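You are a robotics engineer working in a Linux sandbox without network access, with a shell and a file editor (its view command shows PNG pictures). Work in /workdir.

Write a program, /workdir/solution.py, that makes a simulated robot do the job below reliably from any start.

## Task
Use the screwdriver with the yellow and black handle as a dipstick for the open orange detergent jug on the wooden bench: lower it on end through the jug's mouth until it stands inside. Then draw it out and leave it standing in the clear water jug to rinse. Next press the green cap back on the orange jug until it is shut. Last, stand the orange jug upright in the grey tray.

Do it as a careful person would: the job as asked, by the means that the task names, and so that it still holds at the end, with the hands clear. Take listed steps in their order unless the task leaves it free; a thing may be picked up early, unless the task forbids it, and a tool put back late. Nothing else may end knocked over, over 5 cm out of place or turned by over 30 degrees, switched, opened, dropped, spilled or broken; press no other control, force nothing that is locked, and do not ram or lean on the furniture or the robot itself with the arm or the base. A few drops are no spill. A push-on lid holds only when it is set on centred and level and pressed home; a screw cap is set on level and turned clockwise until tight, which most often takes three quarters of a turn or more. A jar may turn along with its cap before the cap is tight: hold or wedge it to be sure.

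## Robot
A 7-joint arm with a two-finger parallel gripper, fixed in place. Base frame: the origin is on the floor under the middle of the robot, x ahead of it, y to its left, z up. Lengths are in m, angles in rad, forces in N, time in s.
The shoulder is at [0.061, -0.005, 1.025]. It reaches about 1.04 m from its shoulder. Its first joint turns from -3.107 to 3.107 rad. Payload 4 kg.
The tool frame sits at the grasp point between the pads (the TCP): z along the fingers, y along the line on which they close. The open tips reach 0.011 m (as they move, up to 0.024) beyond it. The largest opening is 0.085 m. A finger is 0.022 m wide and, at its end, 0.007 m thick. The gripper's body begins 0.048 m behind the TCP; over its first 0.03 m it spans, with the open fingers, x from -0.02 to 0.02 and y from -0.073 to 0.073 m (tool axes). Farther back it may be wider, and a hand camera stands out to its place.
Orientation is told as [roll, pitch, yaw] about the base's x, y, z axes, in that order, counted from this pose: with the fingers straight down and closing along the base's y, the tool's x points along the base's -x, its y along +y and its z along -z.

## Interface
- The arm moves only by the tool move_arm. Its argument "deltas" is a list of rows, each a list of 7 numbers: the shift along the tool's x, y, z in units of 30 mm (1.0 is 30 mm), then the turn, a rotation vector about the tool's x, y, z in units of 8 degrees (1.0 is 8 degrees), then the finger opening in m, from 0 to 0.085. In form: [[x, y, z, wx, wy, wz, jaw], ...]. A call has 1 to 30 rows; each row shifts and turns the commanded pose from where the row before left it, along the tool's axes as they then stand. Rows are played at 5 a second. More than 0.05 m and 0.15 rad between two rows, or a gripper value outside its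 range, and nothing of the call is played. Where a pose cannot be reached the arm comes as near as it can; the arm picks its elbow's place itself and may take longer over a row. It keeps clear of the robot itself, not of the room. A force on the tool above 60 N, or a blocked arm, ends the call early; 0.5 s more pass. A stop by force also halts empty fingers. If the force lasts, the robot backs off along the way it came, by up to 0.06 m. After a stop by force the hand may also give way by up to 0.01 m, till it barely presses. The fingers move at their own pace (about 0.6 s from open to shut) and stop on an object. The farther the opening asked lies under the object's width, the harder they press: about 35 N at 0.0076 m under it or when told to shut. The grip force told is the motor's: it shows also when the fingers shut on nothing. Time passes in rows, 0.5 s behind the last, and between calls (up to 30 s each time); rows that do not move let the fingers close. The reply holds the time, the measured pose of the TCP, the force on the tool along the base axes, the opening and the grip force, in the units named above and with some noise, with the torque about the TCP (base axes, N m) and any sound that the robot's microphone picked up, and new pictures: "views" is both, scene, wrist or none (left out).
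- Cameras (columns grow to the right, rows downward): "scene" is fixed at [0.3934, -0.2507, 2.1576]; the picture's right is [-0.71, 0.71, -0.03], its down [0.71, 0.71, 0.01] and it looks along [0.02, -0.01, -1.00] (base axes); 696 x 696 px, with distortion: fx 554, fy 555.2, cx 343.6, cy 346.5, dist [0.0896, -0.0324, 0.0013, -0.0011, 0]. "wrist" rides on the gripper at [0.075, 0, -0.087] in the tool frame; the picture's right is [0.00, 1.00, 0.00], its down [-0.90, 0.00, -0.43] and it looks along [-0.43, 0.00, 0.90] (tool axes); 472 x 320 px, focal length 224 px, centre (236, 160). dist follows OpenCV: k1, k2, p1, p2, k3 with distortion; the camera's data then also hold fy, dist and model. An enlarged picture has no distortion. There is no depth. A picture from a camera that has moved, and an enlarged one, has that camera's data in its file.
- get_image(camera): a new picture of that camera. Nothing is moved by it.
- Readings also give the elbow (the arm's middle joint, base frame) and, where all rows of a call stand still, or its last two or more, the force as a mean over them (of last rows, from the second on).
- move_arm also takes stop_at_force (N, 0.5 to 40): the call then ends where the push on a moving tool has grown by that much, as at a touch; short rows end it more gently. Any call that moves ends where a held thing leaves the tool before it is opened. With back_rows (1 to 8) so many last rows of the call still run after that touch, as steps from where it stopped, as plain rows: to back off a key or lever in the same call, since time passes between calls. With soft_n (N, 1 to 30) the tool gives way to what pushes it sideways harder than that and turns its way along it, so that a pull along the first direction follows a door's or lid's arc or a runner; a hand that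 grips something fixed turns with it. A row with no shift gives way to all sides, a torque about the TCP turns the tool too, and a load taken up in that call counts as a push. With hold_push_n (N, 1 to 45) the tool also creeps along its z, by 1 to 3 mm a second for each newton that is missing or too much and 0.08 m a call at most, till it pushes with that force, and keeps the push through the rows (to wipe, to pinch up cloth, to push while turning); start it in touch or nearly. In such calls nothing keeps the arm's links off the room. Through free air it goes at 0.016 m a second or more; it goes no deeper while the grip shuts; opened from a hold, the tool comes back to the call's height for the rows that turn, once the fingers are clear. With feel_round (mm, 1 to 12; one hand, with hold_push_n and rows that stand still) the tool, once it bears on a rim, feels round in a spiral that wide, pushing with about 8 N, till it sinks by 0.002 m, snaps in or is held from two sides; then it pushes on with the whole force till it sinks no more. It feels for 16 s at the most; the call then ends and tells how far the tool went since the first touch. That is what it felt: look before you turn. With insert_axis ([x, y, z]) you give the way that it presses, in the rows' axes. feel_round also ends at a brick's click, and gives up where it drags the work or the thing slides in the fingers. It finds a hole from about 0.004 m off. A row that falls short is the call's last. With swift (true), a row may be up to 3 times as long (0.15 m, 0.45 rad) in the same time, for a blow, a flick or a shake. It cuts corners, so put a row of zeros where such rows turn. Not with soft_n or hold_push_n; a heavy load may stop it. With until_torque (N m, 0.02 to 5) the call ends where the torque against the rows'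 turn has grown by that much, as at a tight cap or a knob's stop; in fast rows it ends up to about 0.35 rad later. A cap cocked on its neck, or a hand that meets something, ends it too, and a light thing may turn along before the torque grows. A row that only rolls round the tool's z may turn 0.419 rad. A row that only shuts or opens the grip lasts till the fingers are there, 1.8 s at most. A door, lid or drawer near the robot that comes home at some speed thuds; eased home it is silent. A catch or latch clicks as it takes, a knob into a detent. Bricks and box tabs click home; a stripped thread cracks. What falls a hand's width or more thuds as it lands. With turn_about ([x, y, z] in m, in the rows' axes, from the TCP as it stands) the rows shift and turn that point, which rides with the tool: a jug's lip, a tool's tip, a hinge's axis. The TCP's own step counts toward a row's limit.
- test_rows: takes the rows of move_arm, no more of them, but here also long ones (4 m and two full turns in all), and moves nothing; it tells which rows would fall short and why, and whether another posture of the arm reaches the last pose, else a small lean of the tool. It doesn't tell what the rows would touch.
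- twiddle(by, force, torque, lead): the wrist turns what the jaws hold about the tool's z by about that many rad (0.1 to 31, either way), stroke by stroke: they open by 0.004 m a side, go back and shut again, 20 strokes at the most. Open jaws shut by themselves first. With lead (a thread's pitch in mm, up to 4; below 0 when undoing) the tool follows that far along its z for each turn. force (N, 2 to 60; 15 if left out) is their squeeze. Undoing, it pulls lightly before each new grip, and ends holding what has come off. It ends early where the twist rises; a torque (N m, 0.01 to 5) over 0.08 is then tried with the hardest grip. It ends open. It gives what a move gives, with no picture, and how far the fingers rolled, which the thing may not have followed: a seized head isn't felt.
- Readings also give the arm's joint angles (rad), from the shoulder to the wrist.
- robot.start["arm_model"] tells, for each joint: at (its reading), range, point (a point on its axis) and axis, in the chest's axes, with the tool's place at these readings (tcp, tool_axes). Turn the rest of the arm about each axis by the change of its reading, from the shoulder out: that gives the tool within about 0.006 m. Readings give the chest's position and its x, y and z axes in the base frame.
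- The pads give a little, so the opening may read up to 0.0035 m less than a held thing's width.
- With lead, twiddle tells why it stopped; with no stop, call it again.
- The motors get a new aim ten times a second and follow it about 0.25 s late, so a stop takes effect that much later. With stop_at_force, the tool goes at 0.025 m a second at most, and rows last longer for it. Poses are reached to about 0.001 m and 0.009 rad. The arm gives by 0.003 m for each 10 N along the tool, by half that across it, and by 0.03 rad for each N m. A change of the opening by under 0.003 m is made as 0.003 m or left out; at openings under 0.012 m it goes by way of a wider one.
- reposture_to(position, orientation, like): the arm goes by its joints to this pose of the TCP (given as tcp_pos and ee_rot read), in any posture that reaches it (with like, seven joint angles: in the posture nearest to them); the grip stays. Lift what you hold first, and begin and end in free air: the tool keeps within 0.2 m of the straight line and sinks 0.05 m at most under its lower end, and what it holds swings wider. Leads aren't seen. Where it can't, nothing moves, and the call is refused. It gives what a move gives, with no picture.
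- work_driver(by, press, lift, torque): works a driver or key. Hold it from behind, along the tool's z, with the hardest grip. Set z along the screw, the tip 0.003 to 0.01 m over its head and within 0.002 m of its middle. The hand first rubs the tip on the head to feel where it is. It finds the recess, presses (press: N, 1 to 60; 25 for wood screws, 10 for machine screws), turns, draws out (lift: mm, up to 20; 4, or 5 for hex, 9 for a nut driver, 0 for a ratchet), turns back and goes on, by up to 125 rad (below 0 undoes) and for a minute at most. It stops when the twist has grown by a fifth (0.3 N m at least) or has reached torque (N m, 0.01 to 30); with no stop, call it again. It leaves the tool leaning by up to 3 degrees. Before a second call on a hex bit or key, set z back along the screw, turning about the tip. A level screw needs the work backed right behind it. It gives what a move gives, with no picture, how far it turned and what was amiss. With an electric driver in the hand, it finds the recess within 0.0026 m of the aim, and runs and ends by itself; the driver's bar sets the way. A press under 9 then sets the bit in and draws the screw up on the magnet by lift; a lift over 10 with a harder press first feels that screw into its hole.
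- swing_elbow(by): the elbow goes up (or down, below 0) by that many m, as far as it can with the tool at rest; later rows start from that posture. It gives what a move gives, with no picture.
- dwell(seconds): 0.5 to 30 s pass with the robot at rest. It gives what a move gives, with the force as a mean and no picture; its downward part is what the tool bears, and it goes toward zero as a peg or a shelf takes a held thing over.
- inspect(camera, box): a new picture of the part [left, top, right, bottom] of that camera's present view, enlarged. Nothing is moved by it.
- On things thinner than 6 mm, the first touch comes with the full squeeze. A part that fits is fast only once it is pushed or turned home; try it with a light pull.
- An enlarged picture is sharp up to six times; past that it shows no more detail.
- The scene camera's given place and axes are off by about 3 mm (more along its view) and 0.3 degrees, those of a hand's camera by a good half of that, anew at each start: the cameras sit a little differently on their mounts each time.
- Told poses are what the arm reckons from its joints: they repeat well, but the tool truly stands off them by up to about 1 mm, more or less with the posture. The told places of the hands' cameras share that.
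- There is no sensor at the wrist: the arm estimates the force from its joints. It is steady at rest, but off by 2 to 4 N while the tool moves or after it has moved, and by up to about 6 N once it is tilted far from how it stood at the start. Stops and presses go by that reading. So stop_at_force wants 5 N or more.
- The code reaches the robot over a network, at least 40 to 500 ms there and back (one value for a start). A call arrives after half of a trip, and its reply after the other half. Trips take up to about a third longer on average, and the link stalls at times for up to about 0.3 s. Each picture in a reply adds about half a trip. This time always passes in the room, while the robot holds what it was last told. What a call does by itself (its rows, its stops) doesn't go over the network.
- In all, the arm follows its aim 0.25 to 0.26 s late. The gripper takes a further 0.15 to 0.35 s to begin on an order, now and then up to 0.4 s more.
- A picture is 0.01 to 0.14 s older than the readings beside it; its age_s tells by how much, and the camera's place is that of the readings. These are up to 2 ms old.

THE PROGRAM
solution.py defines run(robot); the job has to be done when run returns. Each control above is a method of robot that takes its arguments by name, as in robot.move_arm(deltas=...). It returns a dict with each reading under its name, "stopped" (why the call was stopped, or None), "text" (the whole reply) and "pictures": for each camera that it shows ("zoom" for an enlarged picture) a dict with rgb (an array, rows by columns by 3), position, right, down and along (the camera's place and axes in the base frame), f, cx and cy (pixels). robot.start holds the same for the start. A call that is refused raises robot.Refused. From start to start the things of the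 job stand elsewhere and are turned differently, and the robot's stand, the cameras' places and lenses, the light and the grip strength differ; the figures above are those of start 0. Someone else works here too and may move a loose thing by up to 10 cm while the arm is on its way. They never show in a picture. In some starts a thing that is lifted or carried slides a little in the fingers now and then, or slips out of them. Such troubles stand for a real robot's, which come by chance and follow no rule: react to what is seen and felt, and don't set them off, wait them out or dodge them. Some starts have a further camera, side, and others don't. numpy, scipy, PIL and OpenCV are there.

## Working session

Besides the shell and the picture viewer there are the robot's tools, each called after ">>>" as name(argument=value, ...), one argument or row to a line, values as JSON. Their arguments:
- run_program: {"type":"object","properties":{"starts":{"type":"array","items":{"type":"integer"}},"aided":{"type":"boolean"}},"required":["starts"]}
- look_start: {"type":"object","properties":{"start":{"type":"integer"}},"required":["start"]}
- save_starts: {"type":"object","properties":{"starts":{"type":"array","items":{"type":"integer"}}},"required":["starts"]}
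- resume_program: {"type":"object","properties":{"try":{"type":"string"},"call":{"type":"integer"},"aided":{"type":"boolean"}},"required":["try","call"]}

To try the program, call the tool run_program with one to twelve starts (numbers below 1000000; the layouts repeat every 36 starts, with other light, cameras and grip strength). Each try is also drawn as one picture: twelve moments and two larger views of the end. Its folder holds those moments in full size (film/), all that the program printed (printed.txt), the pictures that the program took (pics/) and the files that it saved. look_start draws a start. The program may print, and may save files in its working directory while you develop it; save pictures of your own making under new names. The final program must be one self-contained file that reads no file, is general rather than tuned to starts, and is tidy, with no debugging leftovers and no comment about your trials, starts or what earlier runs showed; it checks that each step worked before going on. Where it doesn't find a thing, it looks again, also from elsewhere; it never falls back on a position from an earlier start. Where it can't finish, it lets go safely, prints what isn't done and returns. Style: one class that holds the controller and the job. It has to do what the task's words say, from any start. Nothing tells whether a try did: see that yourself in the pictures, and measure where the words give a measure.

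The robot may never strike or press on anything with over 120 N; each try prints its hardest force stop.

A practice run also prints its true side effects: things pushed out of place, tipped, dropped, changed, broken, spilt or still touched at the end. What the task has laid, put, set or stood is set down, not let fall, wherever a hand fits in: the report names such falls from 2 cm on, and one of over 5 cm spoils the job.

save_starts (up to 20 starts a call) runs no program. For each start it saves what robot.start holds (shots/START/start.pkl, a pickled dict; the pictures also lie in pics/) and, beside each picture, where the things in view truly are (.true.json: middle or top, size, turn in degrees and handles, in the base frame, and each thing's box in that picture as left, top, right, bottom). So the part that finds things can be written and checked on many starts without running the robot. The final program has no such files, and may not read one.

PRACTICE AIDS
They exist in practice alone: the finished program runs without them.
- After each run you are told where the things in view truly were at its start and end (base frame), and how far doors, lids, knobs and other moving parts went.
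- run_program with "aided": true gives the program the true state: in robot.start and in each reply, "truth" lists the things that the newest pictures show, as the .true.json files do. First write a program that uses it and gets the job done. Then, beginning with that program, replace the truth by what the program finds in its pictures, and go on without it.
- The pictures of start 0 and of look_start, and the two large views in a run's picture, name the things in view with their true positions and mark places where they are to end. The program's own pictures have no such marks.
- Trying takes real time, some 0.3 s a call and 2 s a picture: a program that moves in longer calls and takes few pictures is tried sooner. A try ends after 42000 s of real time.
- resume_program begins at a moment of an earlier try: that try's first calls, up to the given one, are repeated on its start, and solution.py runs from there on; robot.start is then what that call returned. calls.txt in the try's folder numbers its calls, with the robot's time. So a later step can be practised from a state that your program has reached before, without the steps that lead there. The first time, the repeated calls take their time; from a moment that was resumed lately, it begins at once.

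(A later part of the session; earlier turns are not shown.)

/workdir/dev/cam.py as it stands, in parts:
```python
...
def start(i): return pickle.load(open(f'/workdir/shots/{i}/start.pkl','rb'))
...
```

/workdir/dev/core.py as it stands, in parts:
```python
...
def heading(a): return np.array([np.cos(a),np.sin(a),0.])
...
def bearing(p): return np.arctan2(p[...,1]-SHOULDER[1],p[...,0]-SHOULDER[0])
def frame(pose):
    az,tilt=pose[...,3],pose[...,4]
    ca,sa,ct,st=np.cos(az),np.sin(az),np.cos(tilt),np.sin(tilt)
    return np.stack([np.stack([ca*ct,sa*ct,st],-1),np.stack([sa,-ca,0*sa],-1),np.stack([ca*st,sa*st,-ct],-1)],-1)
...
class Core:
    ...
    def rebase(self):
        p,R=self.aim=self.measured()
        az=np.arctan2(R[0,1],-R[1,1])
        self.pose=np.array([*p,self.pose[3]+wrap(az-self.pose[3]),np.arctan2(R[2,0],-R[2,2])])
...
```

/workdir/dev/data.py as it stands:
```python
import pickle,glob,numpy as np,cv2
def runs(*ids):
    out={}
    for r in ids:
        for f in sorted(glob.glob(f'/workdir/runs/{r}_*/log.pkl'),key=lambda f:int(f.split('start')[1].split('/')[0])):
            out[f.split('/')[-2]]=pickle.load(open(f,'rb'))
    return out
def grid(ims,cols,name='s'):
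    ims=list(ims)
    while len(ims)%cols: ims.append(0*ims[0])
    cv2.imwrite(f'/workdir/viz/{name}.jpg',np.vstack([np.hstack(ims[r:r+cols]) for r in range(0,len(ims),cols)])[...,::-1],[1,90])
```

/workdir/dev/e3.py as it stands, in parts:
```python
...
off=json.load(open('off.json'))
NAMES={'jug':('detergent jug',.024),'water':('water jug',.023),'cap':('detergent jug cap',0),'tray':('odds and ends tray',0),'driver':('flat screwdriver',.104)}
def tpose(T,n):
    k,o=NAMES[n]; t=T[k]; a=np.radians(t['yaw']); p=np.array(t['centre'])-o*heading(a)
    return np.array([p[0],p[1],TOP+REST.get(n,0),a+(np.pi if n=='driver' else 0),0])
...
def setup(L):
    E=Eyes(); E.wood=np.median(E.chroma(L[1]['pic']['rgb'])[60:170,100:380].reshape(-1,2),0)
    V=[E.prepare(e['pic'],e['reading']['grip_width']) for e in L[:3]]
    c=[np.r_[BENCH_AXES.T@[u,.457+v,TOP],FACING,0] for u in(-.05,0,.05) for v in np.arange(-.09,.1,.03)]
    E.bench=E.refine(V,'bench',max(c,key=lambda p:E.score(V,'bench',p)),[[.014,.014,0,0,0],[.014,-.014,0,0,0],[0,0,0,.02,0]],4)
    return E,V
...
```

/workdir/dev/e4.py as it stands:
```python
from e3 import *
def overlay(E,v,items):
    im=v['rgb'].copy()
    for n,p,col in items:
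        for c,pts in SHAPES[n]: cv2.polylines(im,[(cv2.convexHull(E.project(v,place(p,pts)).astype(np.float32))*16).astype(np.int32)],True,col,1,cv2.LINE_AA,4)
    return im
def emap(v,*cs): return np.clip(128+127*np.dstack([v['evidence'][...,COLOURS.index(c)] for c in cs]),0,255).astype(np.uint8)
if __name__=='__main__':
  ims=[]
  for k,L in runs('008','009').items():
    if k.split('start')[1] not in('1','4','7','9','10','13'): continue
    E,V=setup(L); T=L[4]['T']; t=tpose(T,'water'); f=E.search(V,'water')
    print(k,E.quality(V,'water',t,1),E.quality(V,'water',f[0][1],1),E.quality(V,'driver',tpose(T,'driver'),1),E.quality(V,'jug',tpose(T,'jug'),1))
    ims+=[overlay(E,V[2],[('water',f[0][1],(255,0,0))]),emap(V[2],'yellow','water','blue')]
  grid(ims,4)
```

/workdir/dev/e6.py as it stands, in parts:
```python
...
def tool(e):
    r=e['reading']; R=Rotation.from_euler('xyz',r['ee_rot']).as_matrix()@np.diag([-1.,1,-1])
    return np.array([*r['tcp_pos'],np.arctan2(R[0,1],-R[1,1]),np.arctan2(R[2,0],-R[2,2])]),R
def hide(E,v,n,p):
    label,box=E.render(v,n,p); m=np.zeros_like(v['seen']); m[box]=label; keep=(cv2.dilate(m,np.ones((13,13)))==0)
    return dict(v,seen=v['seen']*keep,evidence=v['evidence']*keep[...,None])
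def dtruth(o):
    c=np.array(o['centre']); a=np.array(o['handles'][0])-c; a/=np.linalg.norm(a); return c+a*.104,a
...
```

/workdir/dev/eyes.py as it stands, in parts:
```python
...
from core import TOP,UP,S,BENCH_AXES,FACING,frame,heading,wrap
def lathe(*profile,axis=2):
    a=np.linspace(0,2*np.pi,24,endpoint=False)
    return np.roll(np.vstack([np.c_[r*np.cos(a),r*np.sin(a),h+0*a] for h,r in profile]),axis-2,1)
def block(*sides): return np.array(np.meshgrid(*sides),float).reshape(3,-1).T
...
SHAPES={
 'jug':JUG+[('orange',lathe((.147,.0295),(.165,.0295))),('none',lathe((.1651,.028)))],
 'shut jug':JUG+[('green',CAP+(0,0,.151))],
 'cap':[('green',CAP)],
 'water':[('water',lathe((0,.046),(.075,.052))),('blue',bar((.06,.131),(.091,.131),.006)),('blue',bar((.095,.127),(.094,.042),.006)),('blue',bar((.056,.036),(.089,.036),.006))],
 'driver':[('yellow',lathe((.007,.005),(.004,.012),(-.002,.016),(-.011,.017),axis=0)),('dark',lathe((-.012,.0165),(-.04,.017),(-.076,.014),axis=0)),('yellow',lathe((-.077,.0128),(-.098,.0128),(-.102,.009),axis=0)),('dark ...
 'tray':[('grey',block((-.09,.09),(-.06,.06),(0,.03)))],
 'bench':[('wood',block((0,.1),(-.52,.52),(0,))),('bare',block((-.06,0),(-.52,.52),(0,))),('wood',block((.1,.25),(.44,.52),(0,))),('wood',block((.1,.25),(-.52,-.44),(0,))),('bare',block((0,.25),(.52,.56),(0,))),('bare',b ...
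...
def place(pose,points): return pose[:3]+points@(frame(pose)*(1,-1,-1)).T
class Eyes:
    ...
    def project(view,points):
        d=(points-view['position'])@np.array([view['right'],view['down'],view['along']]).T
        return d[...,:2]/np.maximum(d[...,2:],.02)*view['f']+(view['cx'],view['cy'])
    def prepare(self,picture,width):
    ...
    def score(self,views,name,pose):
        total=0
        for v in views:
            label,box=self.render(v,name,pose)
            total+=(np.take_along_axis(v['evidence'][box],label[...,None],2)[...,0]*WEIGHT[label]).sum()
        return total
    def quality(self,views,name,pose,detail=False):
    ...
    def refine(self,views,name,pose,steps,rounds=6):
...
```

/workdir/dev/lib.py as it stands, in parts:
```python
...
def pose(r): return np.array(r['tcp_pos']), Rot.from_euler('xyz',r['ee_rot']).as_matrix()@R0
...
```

View /workdir/viz/s.jpg

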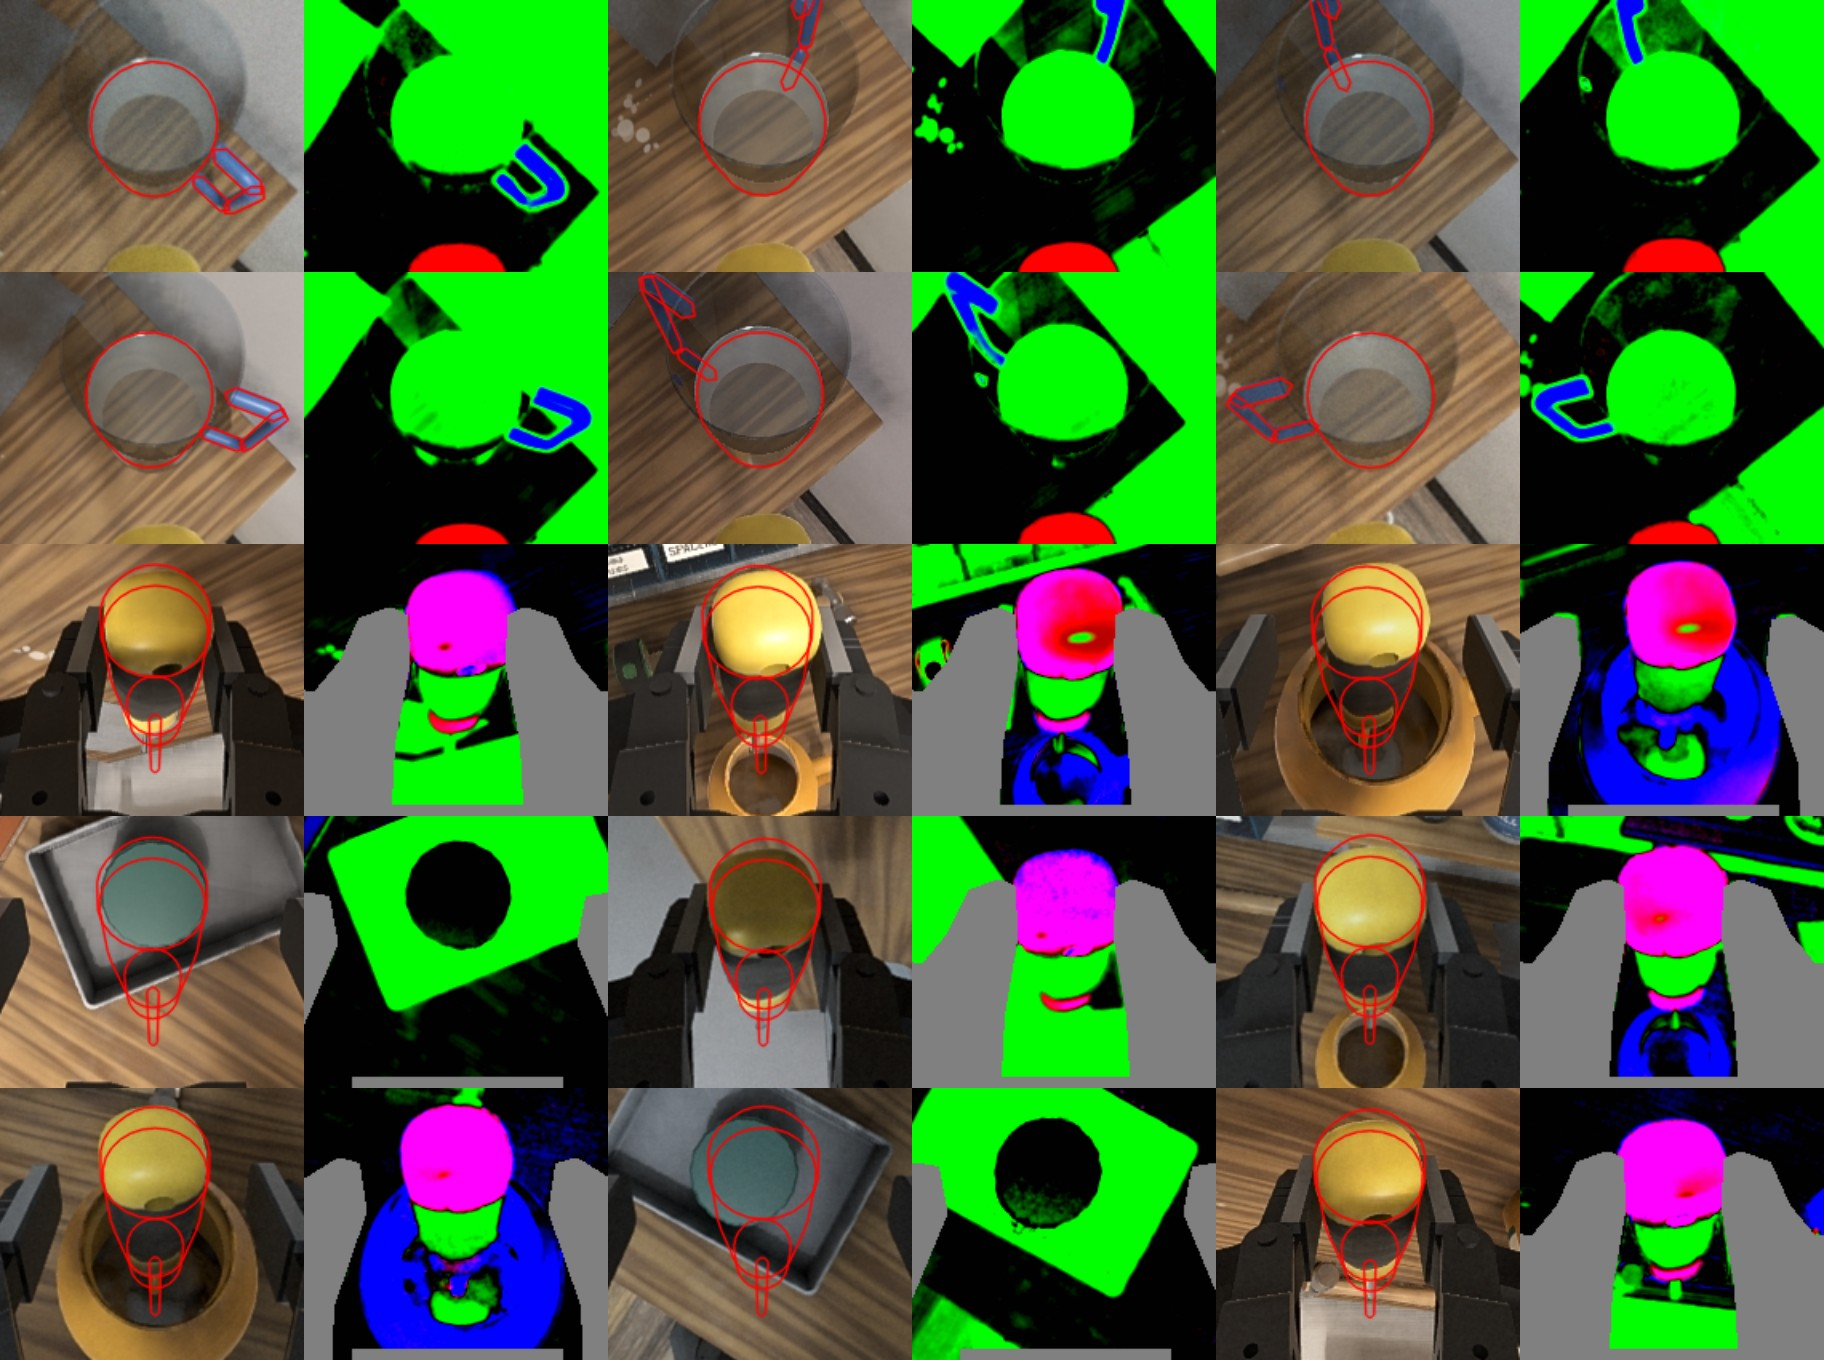

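```bash
cd /workdir/dev; python - <<'E'
s=open('eyes.py').read()
s=s.replace("('water',lathe((0,.046),(.075,.052)))","('water',lathe((.07,.051),(.077,.053)))")
s=s.replace("lathe((.007,.005),(.004,.012),(-.002,.016),(-.011,.017),axis=0))","lathe((.007,.005),(.004,.012),(-.002,.016),(-.011,.017),axis=0)*(1,1.03,.92))").replace("(-.076,.014),axis=0))","(-.076,.014),axis=0)*(1,1,.94))")
open('eyes.py','w').write(s)
E
python e6.py | grep water
cat > e8.py <<'E'
from e6 import *
def steps(az,s=.003):
    return [np.r_[s*heading(az),0,0],np.r_[s*heading(az+np.pi/2),0,0],[0,0,s,0,0]]
res={}; rel=[]
for k,L in runs('008','009').items():
    E,V=setup(L); dz=0
    for j,e in enumerate(L):
        tag=e['tag']; P,R=tool(e)
        if tag in('lifted','jug_side','jug_high','jug_lean','regrip','out','water_side','water_high','water_lean'):
            if not any(o['name']=='flat screwdriver' for o in e['truth']): continue
            v=E.prepare(e['pic'],e['reading']['grip_width']); b,a=dtruth(e['T']['flat screwdriver'])
            p0=np.r_[P[:3]+R@[.0227,0,.0024],P[3],P[4]+.436]; sight=(p0[:3]-v['position'])*.04
            p=E.refine([v],'driver',p0+[0,0,0,0,.08],[np.r_[R[:,1]*.002,0,0],np.r_[np.cross(sight,R[:,1])*.5,0,0],np.r_[sight,0,0],[0,0,0,0,.05]],5)
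            tip=place(p,np.array([-.211,0,0])); M=frame(p)
            res.setdefault(tag,[]).append(np.r_[M.T@(p[:3]-b)*1000,(M.T@(tip-(b-.211*a)))*1000,E.quality([v],'driver',p)*10])
        if tag in('cap_gripped','cap_side'):
            v=E.prepare(e['pic'],e['reading']['grip_width']); c=np.array(e['T']['detergent jug cap']['centre'])-UP*.019
            p=E.refine([v],'cap',np.r_[P[:3]-UP*.024,P[3],0],steps(P[3]),5); q=E.refine([v],'cap',p,steps(P[3])+[np.r_[heading(P[3])*.038*.06,0,.06]],5)
            H=np.array([heading(P[3]),heading(P[3]+np.pi/2),UP]); ec=H@(p[:3]-c)*1000
            res.setdefault(tag,[]).append(np.r_[ec,H@(q[:3]-c)*1000,np.degrees(q[4]),E.quality([v],'cap',p)*10])
            if tag=='cap_side':
                w=hide(E,v,'cap',p); t=tpose(e['T'],'jug'); o=[]
                for z in(0,ec[2]/1000):
                    jp=E.refine([w],'jug',t+[.002,.002,z,0,0],E.FLAT); o+=list((H@(jp-t)[:3]*1000-ec)[:2])
                rel.append(o)
for tag,r in res.items():
    r=np.array(r); print(tag.ljust(11),'mean',r.mean(0),'std',r.std(0),'max',np.abs(r).max(0)[3:6],'minq %.1f'%r[:,-1].min())
print(np.array(res['cap_side'])[:,[0,1,2,6]].T); rel=np.array(rel); print(rel.T,rel.mean(0),rel.std(0))
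E
python e8.py
```

```text
water      mean [0.9 1.  1.5 6.7] std [3.  2.8 1.  0.4] max [7.1 6.3 3.4] minq 5.8
water_side mean [5.5 0.1 1.8 6.9] std [5.5 2.8 0.9 0.7] max [16.3  4.4  3.4] minq 5.9
water_high mean [7.7 1.4 3.1 1.4] std [ 6.   5.  16.7  2.3] max [24.5 14.  44.7] minq -0.2
lifted      mean [-0.7 -1.2 -2.1 -1.6 -0.1 16.8  7.6] std [3.6 1.8 2.4 3.5 2.5 1.9 0.5] max [ 7.6  5.4 20. ] minq 6.1
jug_side    mean [ 1.4 -0.4 -3.2  0.6  0.2 13.7  8. ] std [2.7 1.5 1.6 2.7 3.3 2.7 0.3] max [ 7.5  6.8 17.9] minq 7.5
jug_high    mean [ 4.2 -0.8 -5.3  2.9 -0.5 17.8  6.7] std [2.3 1.6 1.9 2.4 3.  2.6 0.9] max [ 9.2  8.  21.6] minq 4.4
jug_lean    mean [ 5.2 -0.8 -5.1  0.8 -0.2 35.7  5.1] std [ 2.9  1.5  2.2  1.3  3.1 12.3  1.7] max [ 3.4  7.8 68.3] minq 2.4
regrip      mean [ 4.7 -0.8 -5.3  0.4 -0.1 35.   5.5] std [ 2.4  1.4  2.1  3.4  3.2 13.1  1.4] max [ 7.9  7.3 64.4] minq 3.4
out         mean [ 3.4 -0.9 -5.   2.2 -0.5 17.9  6.7] std [2.5 1.6 1.9 2.5 3.  2.4 1. ] max [ 9.9  6.9 21.6] minq 4.4
water_side  mean [ 1.4 -0.6 -3.5  0.6 -0.2 14.1  7.8] std [2.3 2.  1.6 2.4 2.6 3.2 0.4] max [ 7.3  4.4 19.1] minq 7.2
water_high  mean [ 2.2 -0.5 -4.4  1.  -0.4 17.6  6.8] std [2.6 1.5 1.9 2.7 3.4 2.  1. ] max [ 8.8  7.  20.7] minq 4.2
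water_lean  mean [ 2.  -0.7 -4.1  1.  -0.4 16.3  6.2] std [2.6 1.6 1.8 2.6 3.3 2.8 1.3] max [ 8.   7.5 22.4] minq 4.3
cap_gripped mean [ 2.2  0.7  0.   2.2  0.7  0.  -0.   9.2] std [1.4 1.5 2.7 1.3 1.5 2.7 0.2 0.4] max [4.  3.8 7.3] minq 8.0
cap_side    mean [ 2.   0.5 -0.1  2.   0.5 -0.1 -0.1  9.4] std [1.5 1.4 2.7 1.6 1.4 2.7 0.3 0.3] max [4.5 3.8 6.6] minq 8.9
[[ 3.3  1.   0.5  0.1  4.1  2.4  1.5  3.2  1.2  1.3 -0.1  3.8  4.4]
 [ 0.5 -1.2 -0.2 -0.9  0.2 -0.2  3.8  0.1  1.  -1.1  2.8  1.7  0.3]
 [-2.   1.4  2.  -1.2 -1.9 -4.4  0.   1.3 -0.2  1.3 -2.8 -1.4  6.6]
 [ 0.   0.  -0.4 -0.4  0.   0.  -0.6 -0.4  0.2 -0.2 -0.2  0.   0.2]]
[[-0.5  1.1  1.  -1.9 -0.4 -2.2 -0.7 -1.1 -1.4  0.2 -2.1 -0.9  0.9]
 [ 2.5 -1.9  0.9  0.8  0.7  2.4  0.6  0.6  0.8  0.7  1.6 -0.3  0.8]
 [-0.5  0.9  0.2 -1.6 -0.3 -0.6 -0.7 -1.8 -1.4  0.3 -1.5 -0.6 -1.5]
 [ 2.5 -1.1  1.   0.3  0.5  2.6  0.6  0.2  0.8  0.3  1.   0.   0.4]] [-0.6  0.8 -0.7  0.7] [1.1 1.1 0.8 0.9]
```

```bash
cd /workdir/dev; python - <<'E'
s=open('eyes.py').read()
s=s.replace("+(view['cx'],view['cy'])","+(view['cx']-.5,view['cy']-.5)")
s=s.replace("""def lathe(*profile,axis=2):
    a=np.linspace(0,2*np.pi,24,endpoint=False)
    return np.roll(np.vstack([np.c_[r*np.cos(a),r*np.sin(a),h+0*a] for h,r in profile]),axis-2,1)""","""def lathe(*profile,axis=2,square=0):
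    a=np.linspace(0,2*np.pi,24,endpoint=False); bulge=1+square*np.sin(2*a)**2
    return np.roll(np.vstack([np.c_[r*bulge*np.cos(a),r*bulge*np.sin(a),h+0*a] for h,r in profile]),axis-2,1)""")
open('eyes.py','w').write(s)
s=open('e3.py').read().replace("('detergent jug',.024),'water':('water jug',.023)","('detergent jug',.0228),'water':('water jug',.022)"); open('e3.py','w').write(s)
E
python e8.py | tail -5
cat > e9.py <<'E'
from e6 import *
import eyes
from scipy.optimize import minimize
D=[]
for k,L in runs('008','009').items():
    E,V=setup(L); items=[]
    for e in L:
        if e['tag'] in('driver','pre','at','lifted','jug_side','jug_high','water_side','water_high','left','reloc_pre','reloc_at') and any(o['name']=='flat screwdriver' for o in e['truth']):
            b,a=dtruth(e['T']['flat screwdriver']); P,R=tool(e)
            p=np.r_[b,np.arctan2(a[1],a[0]),np.arcsin(a[2])]
            if abs(a[2])>.1: p[3]=P[3]; p[4]=np.arctan2(a[2],a@heading(P[3]))
            items.append((E.prepare(e['pic'],e['reading']['grip_width']),p,R))
    if len(D)<9: D.append(items)
def shape(x):
    e0,w,h,sq,r1,r2,x1,g1,x2,c,x3,gm=x
    eyes.SHAPES['driver']=[('yellow',lathe((e0,.005),(e0-.003,r1),(e0-.009,r2),(x1,w),axis=0,square=sq)*(1,1,h)),('dark',lathe((x1-.001,w),(-.04,gm),(x2,g1),axis=0,square=sq)*(1,1,h)),('yellow',lathe((x2-.001,c),(x3+.004,c),(x3,.009),axis=0)),('dark',lathe((x3,.003),(-.207,.003),axis=0))]
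x=np.array([.007,.017,.92,.08,.012,.016,-.011,.014,-.076,.0128,-.102,.017]); st=np.array([.002,.001,.04,.04,.002,.001,.002,.001,.002,.001,.002,.001])
off=np.zeros((len(D),3))
def sc(i,o): return sum(E.score([v],'driver',np.r_[p[:3]+R@o,p[3:]])*np.sum((p[:3]-v['position'])**2)**.5 for v,p,R in D[i])
for it in range(4):
    shape(x)
    for i in range(len(D)):
        b=sc(i,off[i])
        for _ in range(3):
          for d in np.vstack([np.eye(3),-np.eye(3)])*.0015/(it+1):
            s=sc(i,off[i]+d)
            if s>b: b=s; off[i]+=d
    off-=off.mean(0)
    f=lambda x:(shape(x),sum(sc(i,off[i]) for i in range(len(D))))[1]
    b=f(x)
    for _ in range(3):
      for j in range(len(x)):
        for sg in(1,-1):
            y=x.copy(); y[j]+=sg*st[j]/(it+1); s=f(y)
            if s>b: b,x=s,y
    print(b,list(np.round(x,4)))
print(off*1000)
E
python e9.py | sed 's/np.float64//g'
```

```text
 [ 0.4  0.  -0.6  0.2 -0.2 -0.2  0.   0.   0.   0.   0.   0.   0.2]]
[[-0.4  0.3 -0.3 -0.8 -2.  -2.9  0.1 -0.4 -1.1 -0.8 -1.7  0.5  1.9]
 [ 0.4 -0.1  0.4  0.5  0.5  1.1  0.   0.4 -0.2  0.1 -0.2 -0.5  1.6]
 [ 0.   0.4 -0.5 -0.6 -1.5 -0.6  0.3 -0.2 -0.6 -0.7 -0.7 -0.  -0.2]
 [ 1.1  0.3  0.5  0.3  0.8  1.1 -0.1  0.2 -0.4  0.3  0.1 -0.7 -0.7]] [-0.6  0.3 -0.4  0.2] [1.2 0.6 0.5 0.6]
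66276.53252221506 [(0.005), (0.018), (0.92), (0.04), (0.01), (0.016), (-0.015), (0.011), (-0.076), (0.0118), (-0.1), (0.017)]
67424.1501080516 [(0.005), (0.0175), (0.92), (0.06), (0.011), (0.016), (-0.015), (0.0095), (-0.076), (0.0113), (-0.101), (0.018)]
67542.8186371733 [(0.005), (0.0175), (0.9333), (0.06), (0.0103), (0.016), (-0.0143), (0.0095), (-0.076), (0.0113), (-0.101), (0.0177)]
67605.88352264435 [(0.005), (0.0175), (0.9333), (0.06), (0.0103), (0.016), (-0.0143), (0.0095), (-0.076), (0.0113), (-0.101), (0.0177)]
[[-0.1 -0.6  1.2]
 [ 1.   0.1 -0.7]
 [-0.8  0.2 -2.1]
 [-0.7  2.1 -0.8]
 [-0.1  0.2  2.3]
 [-0.5  0.1  3.4]
 [ 0.5 -1.6 -1.1]
 [ 1.4 -0.9 -1.1]
 [-0.8  0.2 -1.3]]
```

```bash
cd /workdir/dev; python - <<'E'
s=open('eyes.py').read()
a=s.index(" 'driver':[('yellow'"); b=s.index(" 'tray':[(")
s=s[:a]+""" 'driver':[('yellow',lathe((.005,.005),(.002,.0105),(-.004,.016),(-.014,.0175),axis=0,square=.06)*(1,1,.93)),('dark',lathe((-.015,.0175),(-.04,.0177),(-.076,.0098),axis=0,square=.06)*(1,1,.93)),('yellow',lathe((-.077,.0114),(-.097,.0114),(-.101,.009),axis=0)),('dark',lathe((-.101,.003),(-.207,.003),axis=0))],
"""+s[b:]
open('eyes.py','w').write(s)
E
python e8.py | head -9; python e6.py | head -4
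```

```text
lifted      mean [-1.4 -1.   0.5 -1.5  0.1  4.2  7.6] std [3.6 1.7 2.7 3.6 2.5 1.9 0.6] max [8.7 5.7 6.4] minq 6.2
jug_side    mean [ 0.4 -0.3 -0.6  0.3  0.3  2.4  8.7] std [2.6 1.5 1.7 2.6 3.4 2.8 0.3] max [7.5 7.  6.1] minq 8.1
jug_high    mean [ 2.6 -0.5 -2.8  2.4 -0.3  5.4  6.4] std [2.4 1.6 1.9 2.4 3.1 2.9 0.8] max [ 9.4  8.5 10.3] minq 4.1
jug_lean    mean [ 3.1 -0.6 -3.6 -1.9  0.  38.7  5.1] std [ 2.6  1.6  1.9  4.4  3.2 17.1  1.6] max [10.2  8.  61.5] minq 2.2
regrip      mean [ 3.  -0.7 -3.6 -3.   0.  42.9  5.7] std [ 2.8  1.5  2.2  3.2  3.3 17.8  1.3] max [ 7.1  7.8 61.8] minq 4.0
out         mean [ 2.5 -0.6 -2.7  1.9 -0.3  8.4  6.4] std [ 2.7  1.7  2.3  3.   3.  10.1  1. ] max [10.2  7.  42. ] minq 4.4
water_side  mean [ 1.2 -0.5 -1.4  1.2 -0.1  2.9  8.4] std [2.6 2.  1.8 2.6 2.6 3.  0.3] max [7.7 4.7 8.6] minq 7.9
water_high  mean [ 1.1 -0.2 -1.8  0.6 -0.1  8.1  7.1] std [2.7 1.7 2.1 1.8 3.4 9.6 1. ] max [ 4.   7.2 40.5] minq 4.8
water_lean  mean [ 1.7 -0.3 -2.1  1.1 -0.   8.5  6.7] std [ 2.6  1.7  2.1  2.9  3.2 11.5  1.4] max [ 9.1  7.6 47.6] minq 5.0
water      mean [0.2 0.8 1.6 6.7] std [2.4 3.6 1.1 0.4] max [4.9 9.9 3.4] minq 5.8
jug        mean [ 0.7  0.5 -0.   7.7] std [1.8 1.5 0.6 0.8] max [3.6 3.7 1.3] minq 5.8
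driver     mean [-0.4  0.2  0.2  8. ] std [2.7 2.  0.5 0.5] max [5.4 3.5 1.3] minq 6.7
pre        mean [0.9 0.8 0.1 7.4] std [1.7 1.9 0.4 0.6] max [4.9 5.4 0.9] minq 6.4
```

```bash
cd /workdir
python - <<'E'
import re,glob,numpy as np
for f in sorted(glob.glob('/workdir/runs/00[89]*/log.txt')):
    J=[]; bad=[]
    for l in open(f):
        m=re.match(r'mv (\d+) \[(.*?)\] \d+ err \[(.*?)\] (\S+) \[.*?\] \S+ \[(.*?)\](.*)',l)
        if not m: continue
        e=np.array(m[3].split(),float); j=np.array(m[5].split(),float); J.append(j)
        if (np.linalg.norm(e)>3.5 or float(m[4])>1.5) and 'stopped' not in l: bad.append((m[1],e.round().tolist(),m[4],j.round(1).tolist()))
    J=np.array(J); print(f.split('/')[-2],'j3',J[:,2].min(),J[:,2].max(),'j7',J[:,6].min(),J[:,6].max(),'j6',J[:,5].max(),bad[:4])
E
grep -n -B14 -A3 'moved \[ 0.033' runs/009_start14/log.txt | cut -c1-130; grep -h 'direct\|spots' runs/009_start12/log.txt; ls runs/009_start14
```

```text
008_start1 j3 -0.64 0.71 j7 -2.1 1.8 j6 1.62 []
008_start2 j3 -0.37 0.89 j7 -2.14 2.08 j6 1.65 []
008_start3 j3 -0.95 1.18 j7 -1.5 2.08 j6 1.6 []
008_start4 j3 -0.55 0.97 j7 -1.37 2.18 j6 1.68 []
008_start5 j3 -0.5 0.81 j7 -1.47 2.22 j6 1.64 []
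008_start6 j3 -0.43 1.23 j7 -2.48 1.62 j6 1.76 [('170', [0.0, -1.0, 13.0], '1.3', [-0.6, 0.2, 0.4, 1.7, -0.2, 0.8, 0.2])]
009_start10 j3 -1.02 0.74 j7 -2.15 2.33 j6 1.63 [('122', [-0.0, -1.0, 3.0], '0.4', [-1.5, 0.2, -0.6, 1.6, 0.2, 1.0, -0.2])]
009_start11 j3 -0.82 1.23 j7 -1.6 2.46 j6 1.6 [('162', [-0.0, -0.0, -5.0], '0.8', [-0.8, 0.5, -0.6, 1.4, 0.4, 1.0, -0.3])]
009_start12 j3 -0.36 0.77 j7 -0.76 1.01 j6 1.66 []
009_start13 j3 -0.39 0.88 j7 -2.12 1.7 j6 1.8 []
009_start14 j3 -0.48 1.1 j7 -2.2 2.34 j6 1.73 []
009_start7 j3 -0.6 0.79 j7 -2.07 1.89 j6 1.65 []
009_start8 j3 -0.63 1.22 j7 -2.15 1.6 j6 1.75 []
009_start9 j3 -0.6 0.96 j7 -2.24 1.02 j6 1.66 []
8-mv 20 [ 0.257 -0.344  1.049 -1.05   0.45 ] 1 err [ 0.2  0.1 -0.3] 0.1 [1.6, -1.0, -1.0] 0.0852 [-0.37 -0.11  0.62  2.04  0.12  0
9-direct -0.00012395876231329275
10-spots 35
11-mv 27 [ 0.235 -0.417  0.966  0.908  0.   ] 1 err [ 0.5  0.2 -0.9] 0.4 [-1.5, -0.5, -1.5] 0.0652 [-0.77  0.45  0.59  1.61 -0.26 
12-  elbow 0.009 0.004 27.9 [ 0.3 -0.  -0.9] [-0.9   0.43  0.4   1.61 -0.18  1.15  2.25] chest axes: [[1.0, 0.0, 0.0], [0.0, 1.0, 
13-mv 30 [ 0.235 -0.417  0.906  0.908  0.   ] 1 err [-0.3  0.1 -1.7] 0.5 [-0.2, -2.4, -0.6] 0.0652 [-0.92  0.5   0.37  1.71 -0.21 
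14-mv 33 [ 0.235 -0.417  0.936  0.908  0.   ] 1 err [ 0.3  0.5 -0.7] 0.3 [-0.7, -1.8, -0.5] 0.0336 [-0.91  0.46  0.38  1.66 -0.18 
15-mv 35 [ 0.221 -0.408  0.936  0.524  0.   ] 1 err [ 0.  -0.  -0.3] 0.3 [0.7, -2.8, -0.7] 0.0336 [-0.86  0.44  0.47  1.72 -0.22  
16-mv 36 [ 0.221 -0.408  0.908  0.524  0.   ] 1 err [ 0.6 -0.  -0.9] 0.3 [0.8, -1.1, -1.3] 0.0336 [-0.88  0.48  0.45  1.76 -0.24  
17-mv 39 [ 0.221 -0.408  0.986  0.524  0.   ] 1 err [0.1 0.4 0.1] 0.3 [0.9, -1.6, -2.8] 0.0652 [-0.84  0.38  0.5   1.63 -0.19  1.1
18-   T flat screwdriver [0.272, -0.377, 0.895] 30.0 0 [0.88, 0.911] [[0.22, -0.407, 0.895]]
19-direct 0.035418062990400775
20-mv 46 [ 0.199 -0.419  0.977 -2.618 -0.436] 2 err [-0.6 -0.3 -0.6] 0.4 [1.5, -0.7, 1.7] 0.0652 [-0.89  0.69  1.09  1.54 -0.85  1
21-  elbow 0.048 0.005 48.1 [-0.3 -0.4 -0.7] [-1.24  0.52  0.44  1.53 -0.57  1.44 -0.8 ] chest axes: [[1.0, 0.0, 0.0], [0.0, 1.0, 
22:moved [ 0.033       0.04       -0.05235988]
23-mv 49 [ 0.23  -0.375  0.977 -2.67  -0.436] 1 err [ 0.5 -0.2 -0.3] 0.3 [2.0, -1.3, -0.7] 0.0652 [-1.14  0.42  0.44  1.69 -0.58  
24-mv 51 [ 0.23  -0.375  0.907 -2.67  -0.436] 1 err [ 0.6 -0.  -0.5] 0.4 [0.0, -1.0, 2.1] 0.0652 [-1.16  0.52  0.42  1.79 -0.65  1
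25-mv 55 [ 0.23  -0.375  0.977 -2.67  -0.436] 1 err [ 0.1  0.2 -0.7] 0.4 [1.9, -2.6, -1.9] 0.0336 [-1.13  0.42  0.45  1.69 -0.58  
direct -0.03661886196109651
spots 17
calls.txt
film
film.png
log.pkl
log.txt
pics
printed.txt
solution.py
```

```bash
cd /workdir; cat > dev/sol.py <<'E'
"""Dip the screwdriver in the detergent jug, rinse it, shut the jug and stand it in the tray.

Things are found with the wrist camera: each has a model of coloured convex parts, which is
fitted to the pictures. Moves are planned with a model of the hand made of balls.

A pose is (x, y, z, heading, tilt). For the tool, the heading is that of its camera side, and a
tilt swings the fingers from straight down toward it. For a thing, the heading is that of its x
axis, and a tilt raises that axis.
"""
import itertools

import cv2
import numpy as np
from scipy.spatial.transform import Rotation

UP = np.array([0, 0, 1.0])
RISE = np.array([0, 0, 1.0, 0, 0])


def heading(angle):
    return np.stack([np.cos(angle), np.sin(angle), np.zeros_like(angle)], -1)


def wrap(angle):
    return (angle + np.pi) % (2 * np.pi) - np.pi


def tool_axes(pose):
    """The tool's x, y and z as columns, for one pose or an array of poses."""
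    level, tilt = heading(pose[..., 3]), pose[..., 4:5]
    return np.stack([level * np.cos(tilt) + UP * np.sin(tilt), heading(pose[..., 3] - np.pi / 2),
                     level * np.sin(tilt) - UP * np.cos(tilt)], -1)


def thing_axes(pose):
    return tool_axes(pose) * (1, -1, -1)


def place(pose, points):
    """Where points of a thing's model lie in the base frame."""
    return pose[:3] + np.asarray(points) @ thing_axes(pose).T


def lathe(*profile, axis=2, square=0.0):
    """Corners of a round (or squarish) solid with these pairs of height and radius."""
    a = np.linspace(0, 2 * np.pi, 24, endpoint=False)
    ring = heading(a) * (1 + square * np.sin(2 * a[:, None]) ** 2)
    return np.roll(np.vstack([ring * r + UP * h for h, r in profile]), axis - 2, 1)


def block(xs, ys, zs=(0,)):
    return np.array(list(itertools.product(xs, ys, zs)), float)


def bars(radius, *corners):
    """The pieces of a handle that runs through these (x, z) corners."""
    knob = radius * np.vstack([np.eye(3), -np.eye(3)])
    return [np.vstack([knob + (x, 0, z) for x, z in pair]) for pair in zip(corners, corners[1:])]


# The robot.
SHOULDER = np.array([0.06, 0, 1.025])
UPPER_ARM, FOREARM, HAND = 0.421, 0.314, 0.3095
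OPEN = 0.085
CAMERA = (0.075, 0, -0.087)
LOOK_DOWN = 0.45  # the tilt at which the camera looks straight down
FINGERTIP = (-0.011, 0, 0.024)  # the lower edge of the shut, tilted fingers
HAND_BALLS = [(0, 0, -0.075, 0.03), (0, 0, -0.1, 0.04), (0, 0, -0.14, 0.042), (0, 0, -0.18, 0.042),
              (0, 0, -0.22, 0.042), (0, 0, -0.26, 0.048), (0, 0, -0.31, 0.065),
              (-0.035, 0, -0.105, 0.03), (0.083, 0, -0.1, 0.025), (0.055, 0, -0.115, 0.015),
              (0.062, 0.025, -0.15, 0.028), (0.062, -0.025, -0.15, 0.028)]
# The left finger's outline in the picture, at openings of 0.085 m and 0.033 m.
FINGER_OUTLINE = np.array([
    [(0, 275), (25, 260), (60, 262), (88, 243), (118, 206), (142, 190), (154, 192), (159, 218),
     (132, 283), (131, 320), (0, 320)],
    [(0, 318), (112, 232), (150, 234), (166, 215), (178, 188), (195, 182), (203, 186), (204, 215),
     (196, 262), (193, 320), (0, 320)]], float)

# The work place. The bench's own frame sits at the middle of its front edge, x toward the wall.
TOP = 0.88
BENCH_SIDE = np.array([0.32, -0.32, TOP, -np.pi / 4, 0])  # where the first look for it goes
FURNITURE = np.array([  # boxes as x, y and z ranges in that frame
    (0, 0.5, -0.52, 0.52, -1, 0),  # bench
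    (0.293, 0.5, -0.3, 0.35, 0, 0.035), (0.273, 0.5, 0.05, 0.4, 0, 0.07),  # tools at its back
    (0.363, 0.5, 0.01, 0.51, 0.165, 0.46),  # cabinet
    (0.393, 0.5, -0.52, -0.01, 0.12, 0.39), (0.233, 0.5, -0.6, 0.6, 0.7, 1.4),  # shelves
    (0.498, 2, -2, 2, -1, 2), (-2, 2, -2, -0.57, -1, 2), (-2, 2, 0.575, 2, -1, 2)])  # walls, rack
SURVEYS = [[(0, 0.27, 0.5), (0, 0, 0.5), (0, -0.27, 0.5)],  # camera places in that frame
           [(0.12, -0.33, 0.44), (0.12, -0.11, 0.44), (0.12, 0.11, 0.44), (0.12, 0.33, 0.44)]]

# The things. Jugs have their handle along x. The screwdriver's origin is in its yellow butt.
JUG, WATER, CAP, TRAY, DRIVER = 'orange jug', 'water jug', 'cap', 'tray', 'screwdriver'
BUTT, BENCH = 'butt', 'bench'
FLOOR = 0.004  # thickness of the jugs' and the tray's bottoms
RIM = {JUG: 0.165, WATER: 0.15}
MOUTH = {JUG: 0.027, WATER: 0.055}
SEAT = 0.152  # height of the cap's foot when it sits on the neck
CAP_HEIGHT = 0.038
LENGTH = 0.211  # from the screwdriver's origin to its tip
GRIP_SLANT = np.radians(25)  # the screwdriver's tilt less the tool's

COLOURS = {'blank': 0, 'orange': 1, 'yellow': 2, 'black': 0.7, 'steel': 0.5, 'green': 1, 'blue': 3,
           'water': 1, 'grey': 1, 'wood': 1, 'other': 1}  # with their weights in a fit
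CODE = {colour: i for i, colour in enumerate(COLOURS)}
WEIGHTS = np.array(list(COLOURS.values()), np.float32)
YELLOW_BUTT = lathe((0.005, 0.005), (0.002, 0.0105), (-0.004, 0.016), (-0.014, 0.0175),
                    axis=0, square=0.06) * (1, 1, 0.93)
PARTS = {
    JUG: [('orange', lathe((0, 0.045), (0.006, 0.048), (0.115, 0.048), (0.147, 0.03))),
          ('orange', lathe((0.147, 0.0295), (0.165, 0.0295))), ('blank', lathe((0.165, 0.028)))]
    + [('orange', bar) for bar in bars(0.0065, (0.045, 0.11), (0.085, 0.103), (0.085, 0.04),
                                       (0.045, 0.03))],
    WATER: [('water', lathe((0.07, 0.051), (0.077, 0.053)))]
    + [('blue', bar) for bar in bars(0.006, (0.06, 0.131), (0.094, 0.13), (0.093, 0.037),
                                     (0.056, 0.036))],
    CAP: [('green', lathe((0, 0.036), (CAP_HEIGHT, 0.034)))],
    TRAY: [('grey', block((-0.09, 0.09), (-0.06, 0.06), (0, 0.03)))],
    DRIVER: [('yellow', YELLOW_BUTT),
             ('black', lathe((-0.015, 0.0175), (-0.04, 0.0177), (-0.076, 0.0098),
                             axis=0, square=0.06) * (1, 1, 0.93)),
             ('yellow', lathe((-0.077, 0.0114), (-0.097, 0.0114), (-0.101, 0.009), axis=0)),
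             ('steel', lathe((-0.101, 0.003), (-0.207, 0.003), axis=0))],
    BUTT: [('yellow', YELLOW_BUTT)],
    BENCH: [('wood', block((0, 0.1), (-0.52, 0.52))), ('other', block((-0.06, 0), (-0.52, 0.52)))]
    + [('wood', block((0.1, 0.25), (0.44 * s, 0.52 * s))) for s in (-1, 1)]
    + [('other', block((0, 0.25), (0.52 * s, 0.56 * s))) for s in (-1, 1)]}
# How a thing is first spotted: the colour, height and radius of a patch, and its origin's height.
PATCH = {JUG: ('orange', 0.09, 0.035, 0), WATER: ('water', 0.07, 0.03, 0),
         CAP: ('green', 0.025, 0.02, 0), TRAY: ('grey', 0.015, 0.04, 0),
         DRIVER: ('yellow', 0.016, 0.008, 0.0155), BUTT: ('yellow', 0.205, 0.008, 0.208)}
BULK = {  # balls that stand for a thing in planning
    JUG: [(0, 0, 0.05, 0.05), (0, 0, 0.105, 0.049), (0, 0, 0.149, 0.032), (0.075, 0, 0.105, 0.02)],
    WATER: [(0, 0, 0.122, 0.057), (0.082, 0, 0.128, 0.02)],
    CAP: [(0, 0, 0.019, 0.038)],
    TRAY: [(x, y, 0.012, 0.036) for x in (-0.06, -0.02, 0.02, 0.06) for y in (-0.03, 0.03)],
    DRIVER: [(-x, 0, 0, 0.019 if x < 0.1 else 0.008) for x in np.linspace(0.005, 0.205, 9)]}
VIEW_HEIGHT = {JUG: 0.34, WATER: 0.36, CAP: 0.22, TRAY: 0.3, DRIVER: 0.24}
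GOOD_MATCH = 0.35
FLAT_STEPS = np.diag([0.008, 0.008, 0, 0.12, 0])[[0, 1, 3]]
FREE_STEPS = 0.004 * np.eye(5)[:3]
MAX_MISHAPS = 10


class DetergentJob:
    """The controller and the job. A step that goes wrong raises RuntimeError and is tried again."""

    def __init__(self, robot):
        self.robot = robot
        self.reading = robot.start
        self.jaw = OPEN
        roll = robot.start['joint angles'][6]
        self.pose = np.array([0, 0, 0, self.bearing(robot.start['tcp_pos']) + roll, 0])
        self.rebase()
        self.random = np.random.default_rng(0)
        self.bench = BENCH_SIDE
        self.wood = None  # the bench's colour, against which all others are judged
        self.mount = np.zeros(3)  # correction of the camera's place, in its own axes
        self.things = {}  # poses of what rests
        self.held = {}  # poses, relative to the tool, of what is carried
        self.dipped = self.rinsing = self.shut = self.stowed = False

    # ---- The job ----

    def run(self):
        mishaps = 0
        while self.steps_left() and mishaps <= MAX_MISHAPS:
            step, _ = self.steps_left()[0]
            try:
                if mishaps or not self.things:
                    self.prepare_retry()
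                step()
            except (RuntimeError, self.robot.Refused) as trouble:
                print(f'Trouble: {trouble}')
                mishaps += 1
                self.unsettled = True
        self.withdraw()
        for _, text in self.steps_left():
            print(f'Not done: {text}')

    def steps_left(self):
        steps = [(self.dipped, self.dip, 'standing the screwdriver in the orange jug'),
                 (self.rinsing, self.rinse, 'standing the screwdriver in the water jug'),
                 (self.shut, self.shut_jug, 'pressing the cap shut'),
                 (self.stowed, self.stow_jug, 'standing the orange jug in the tray')]
        return [(step, text) for done, step, text in steps if not done]
E
echo
```

```text
(no output)
```

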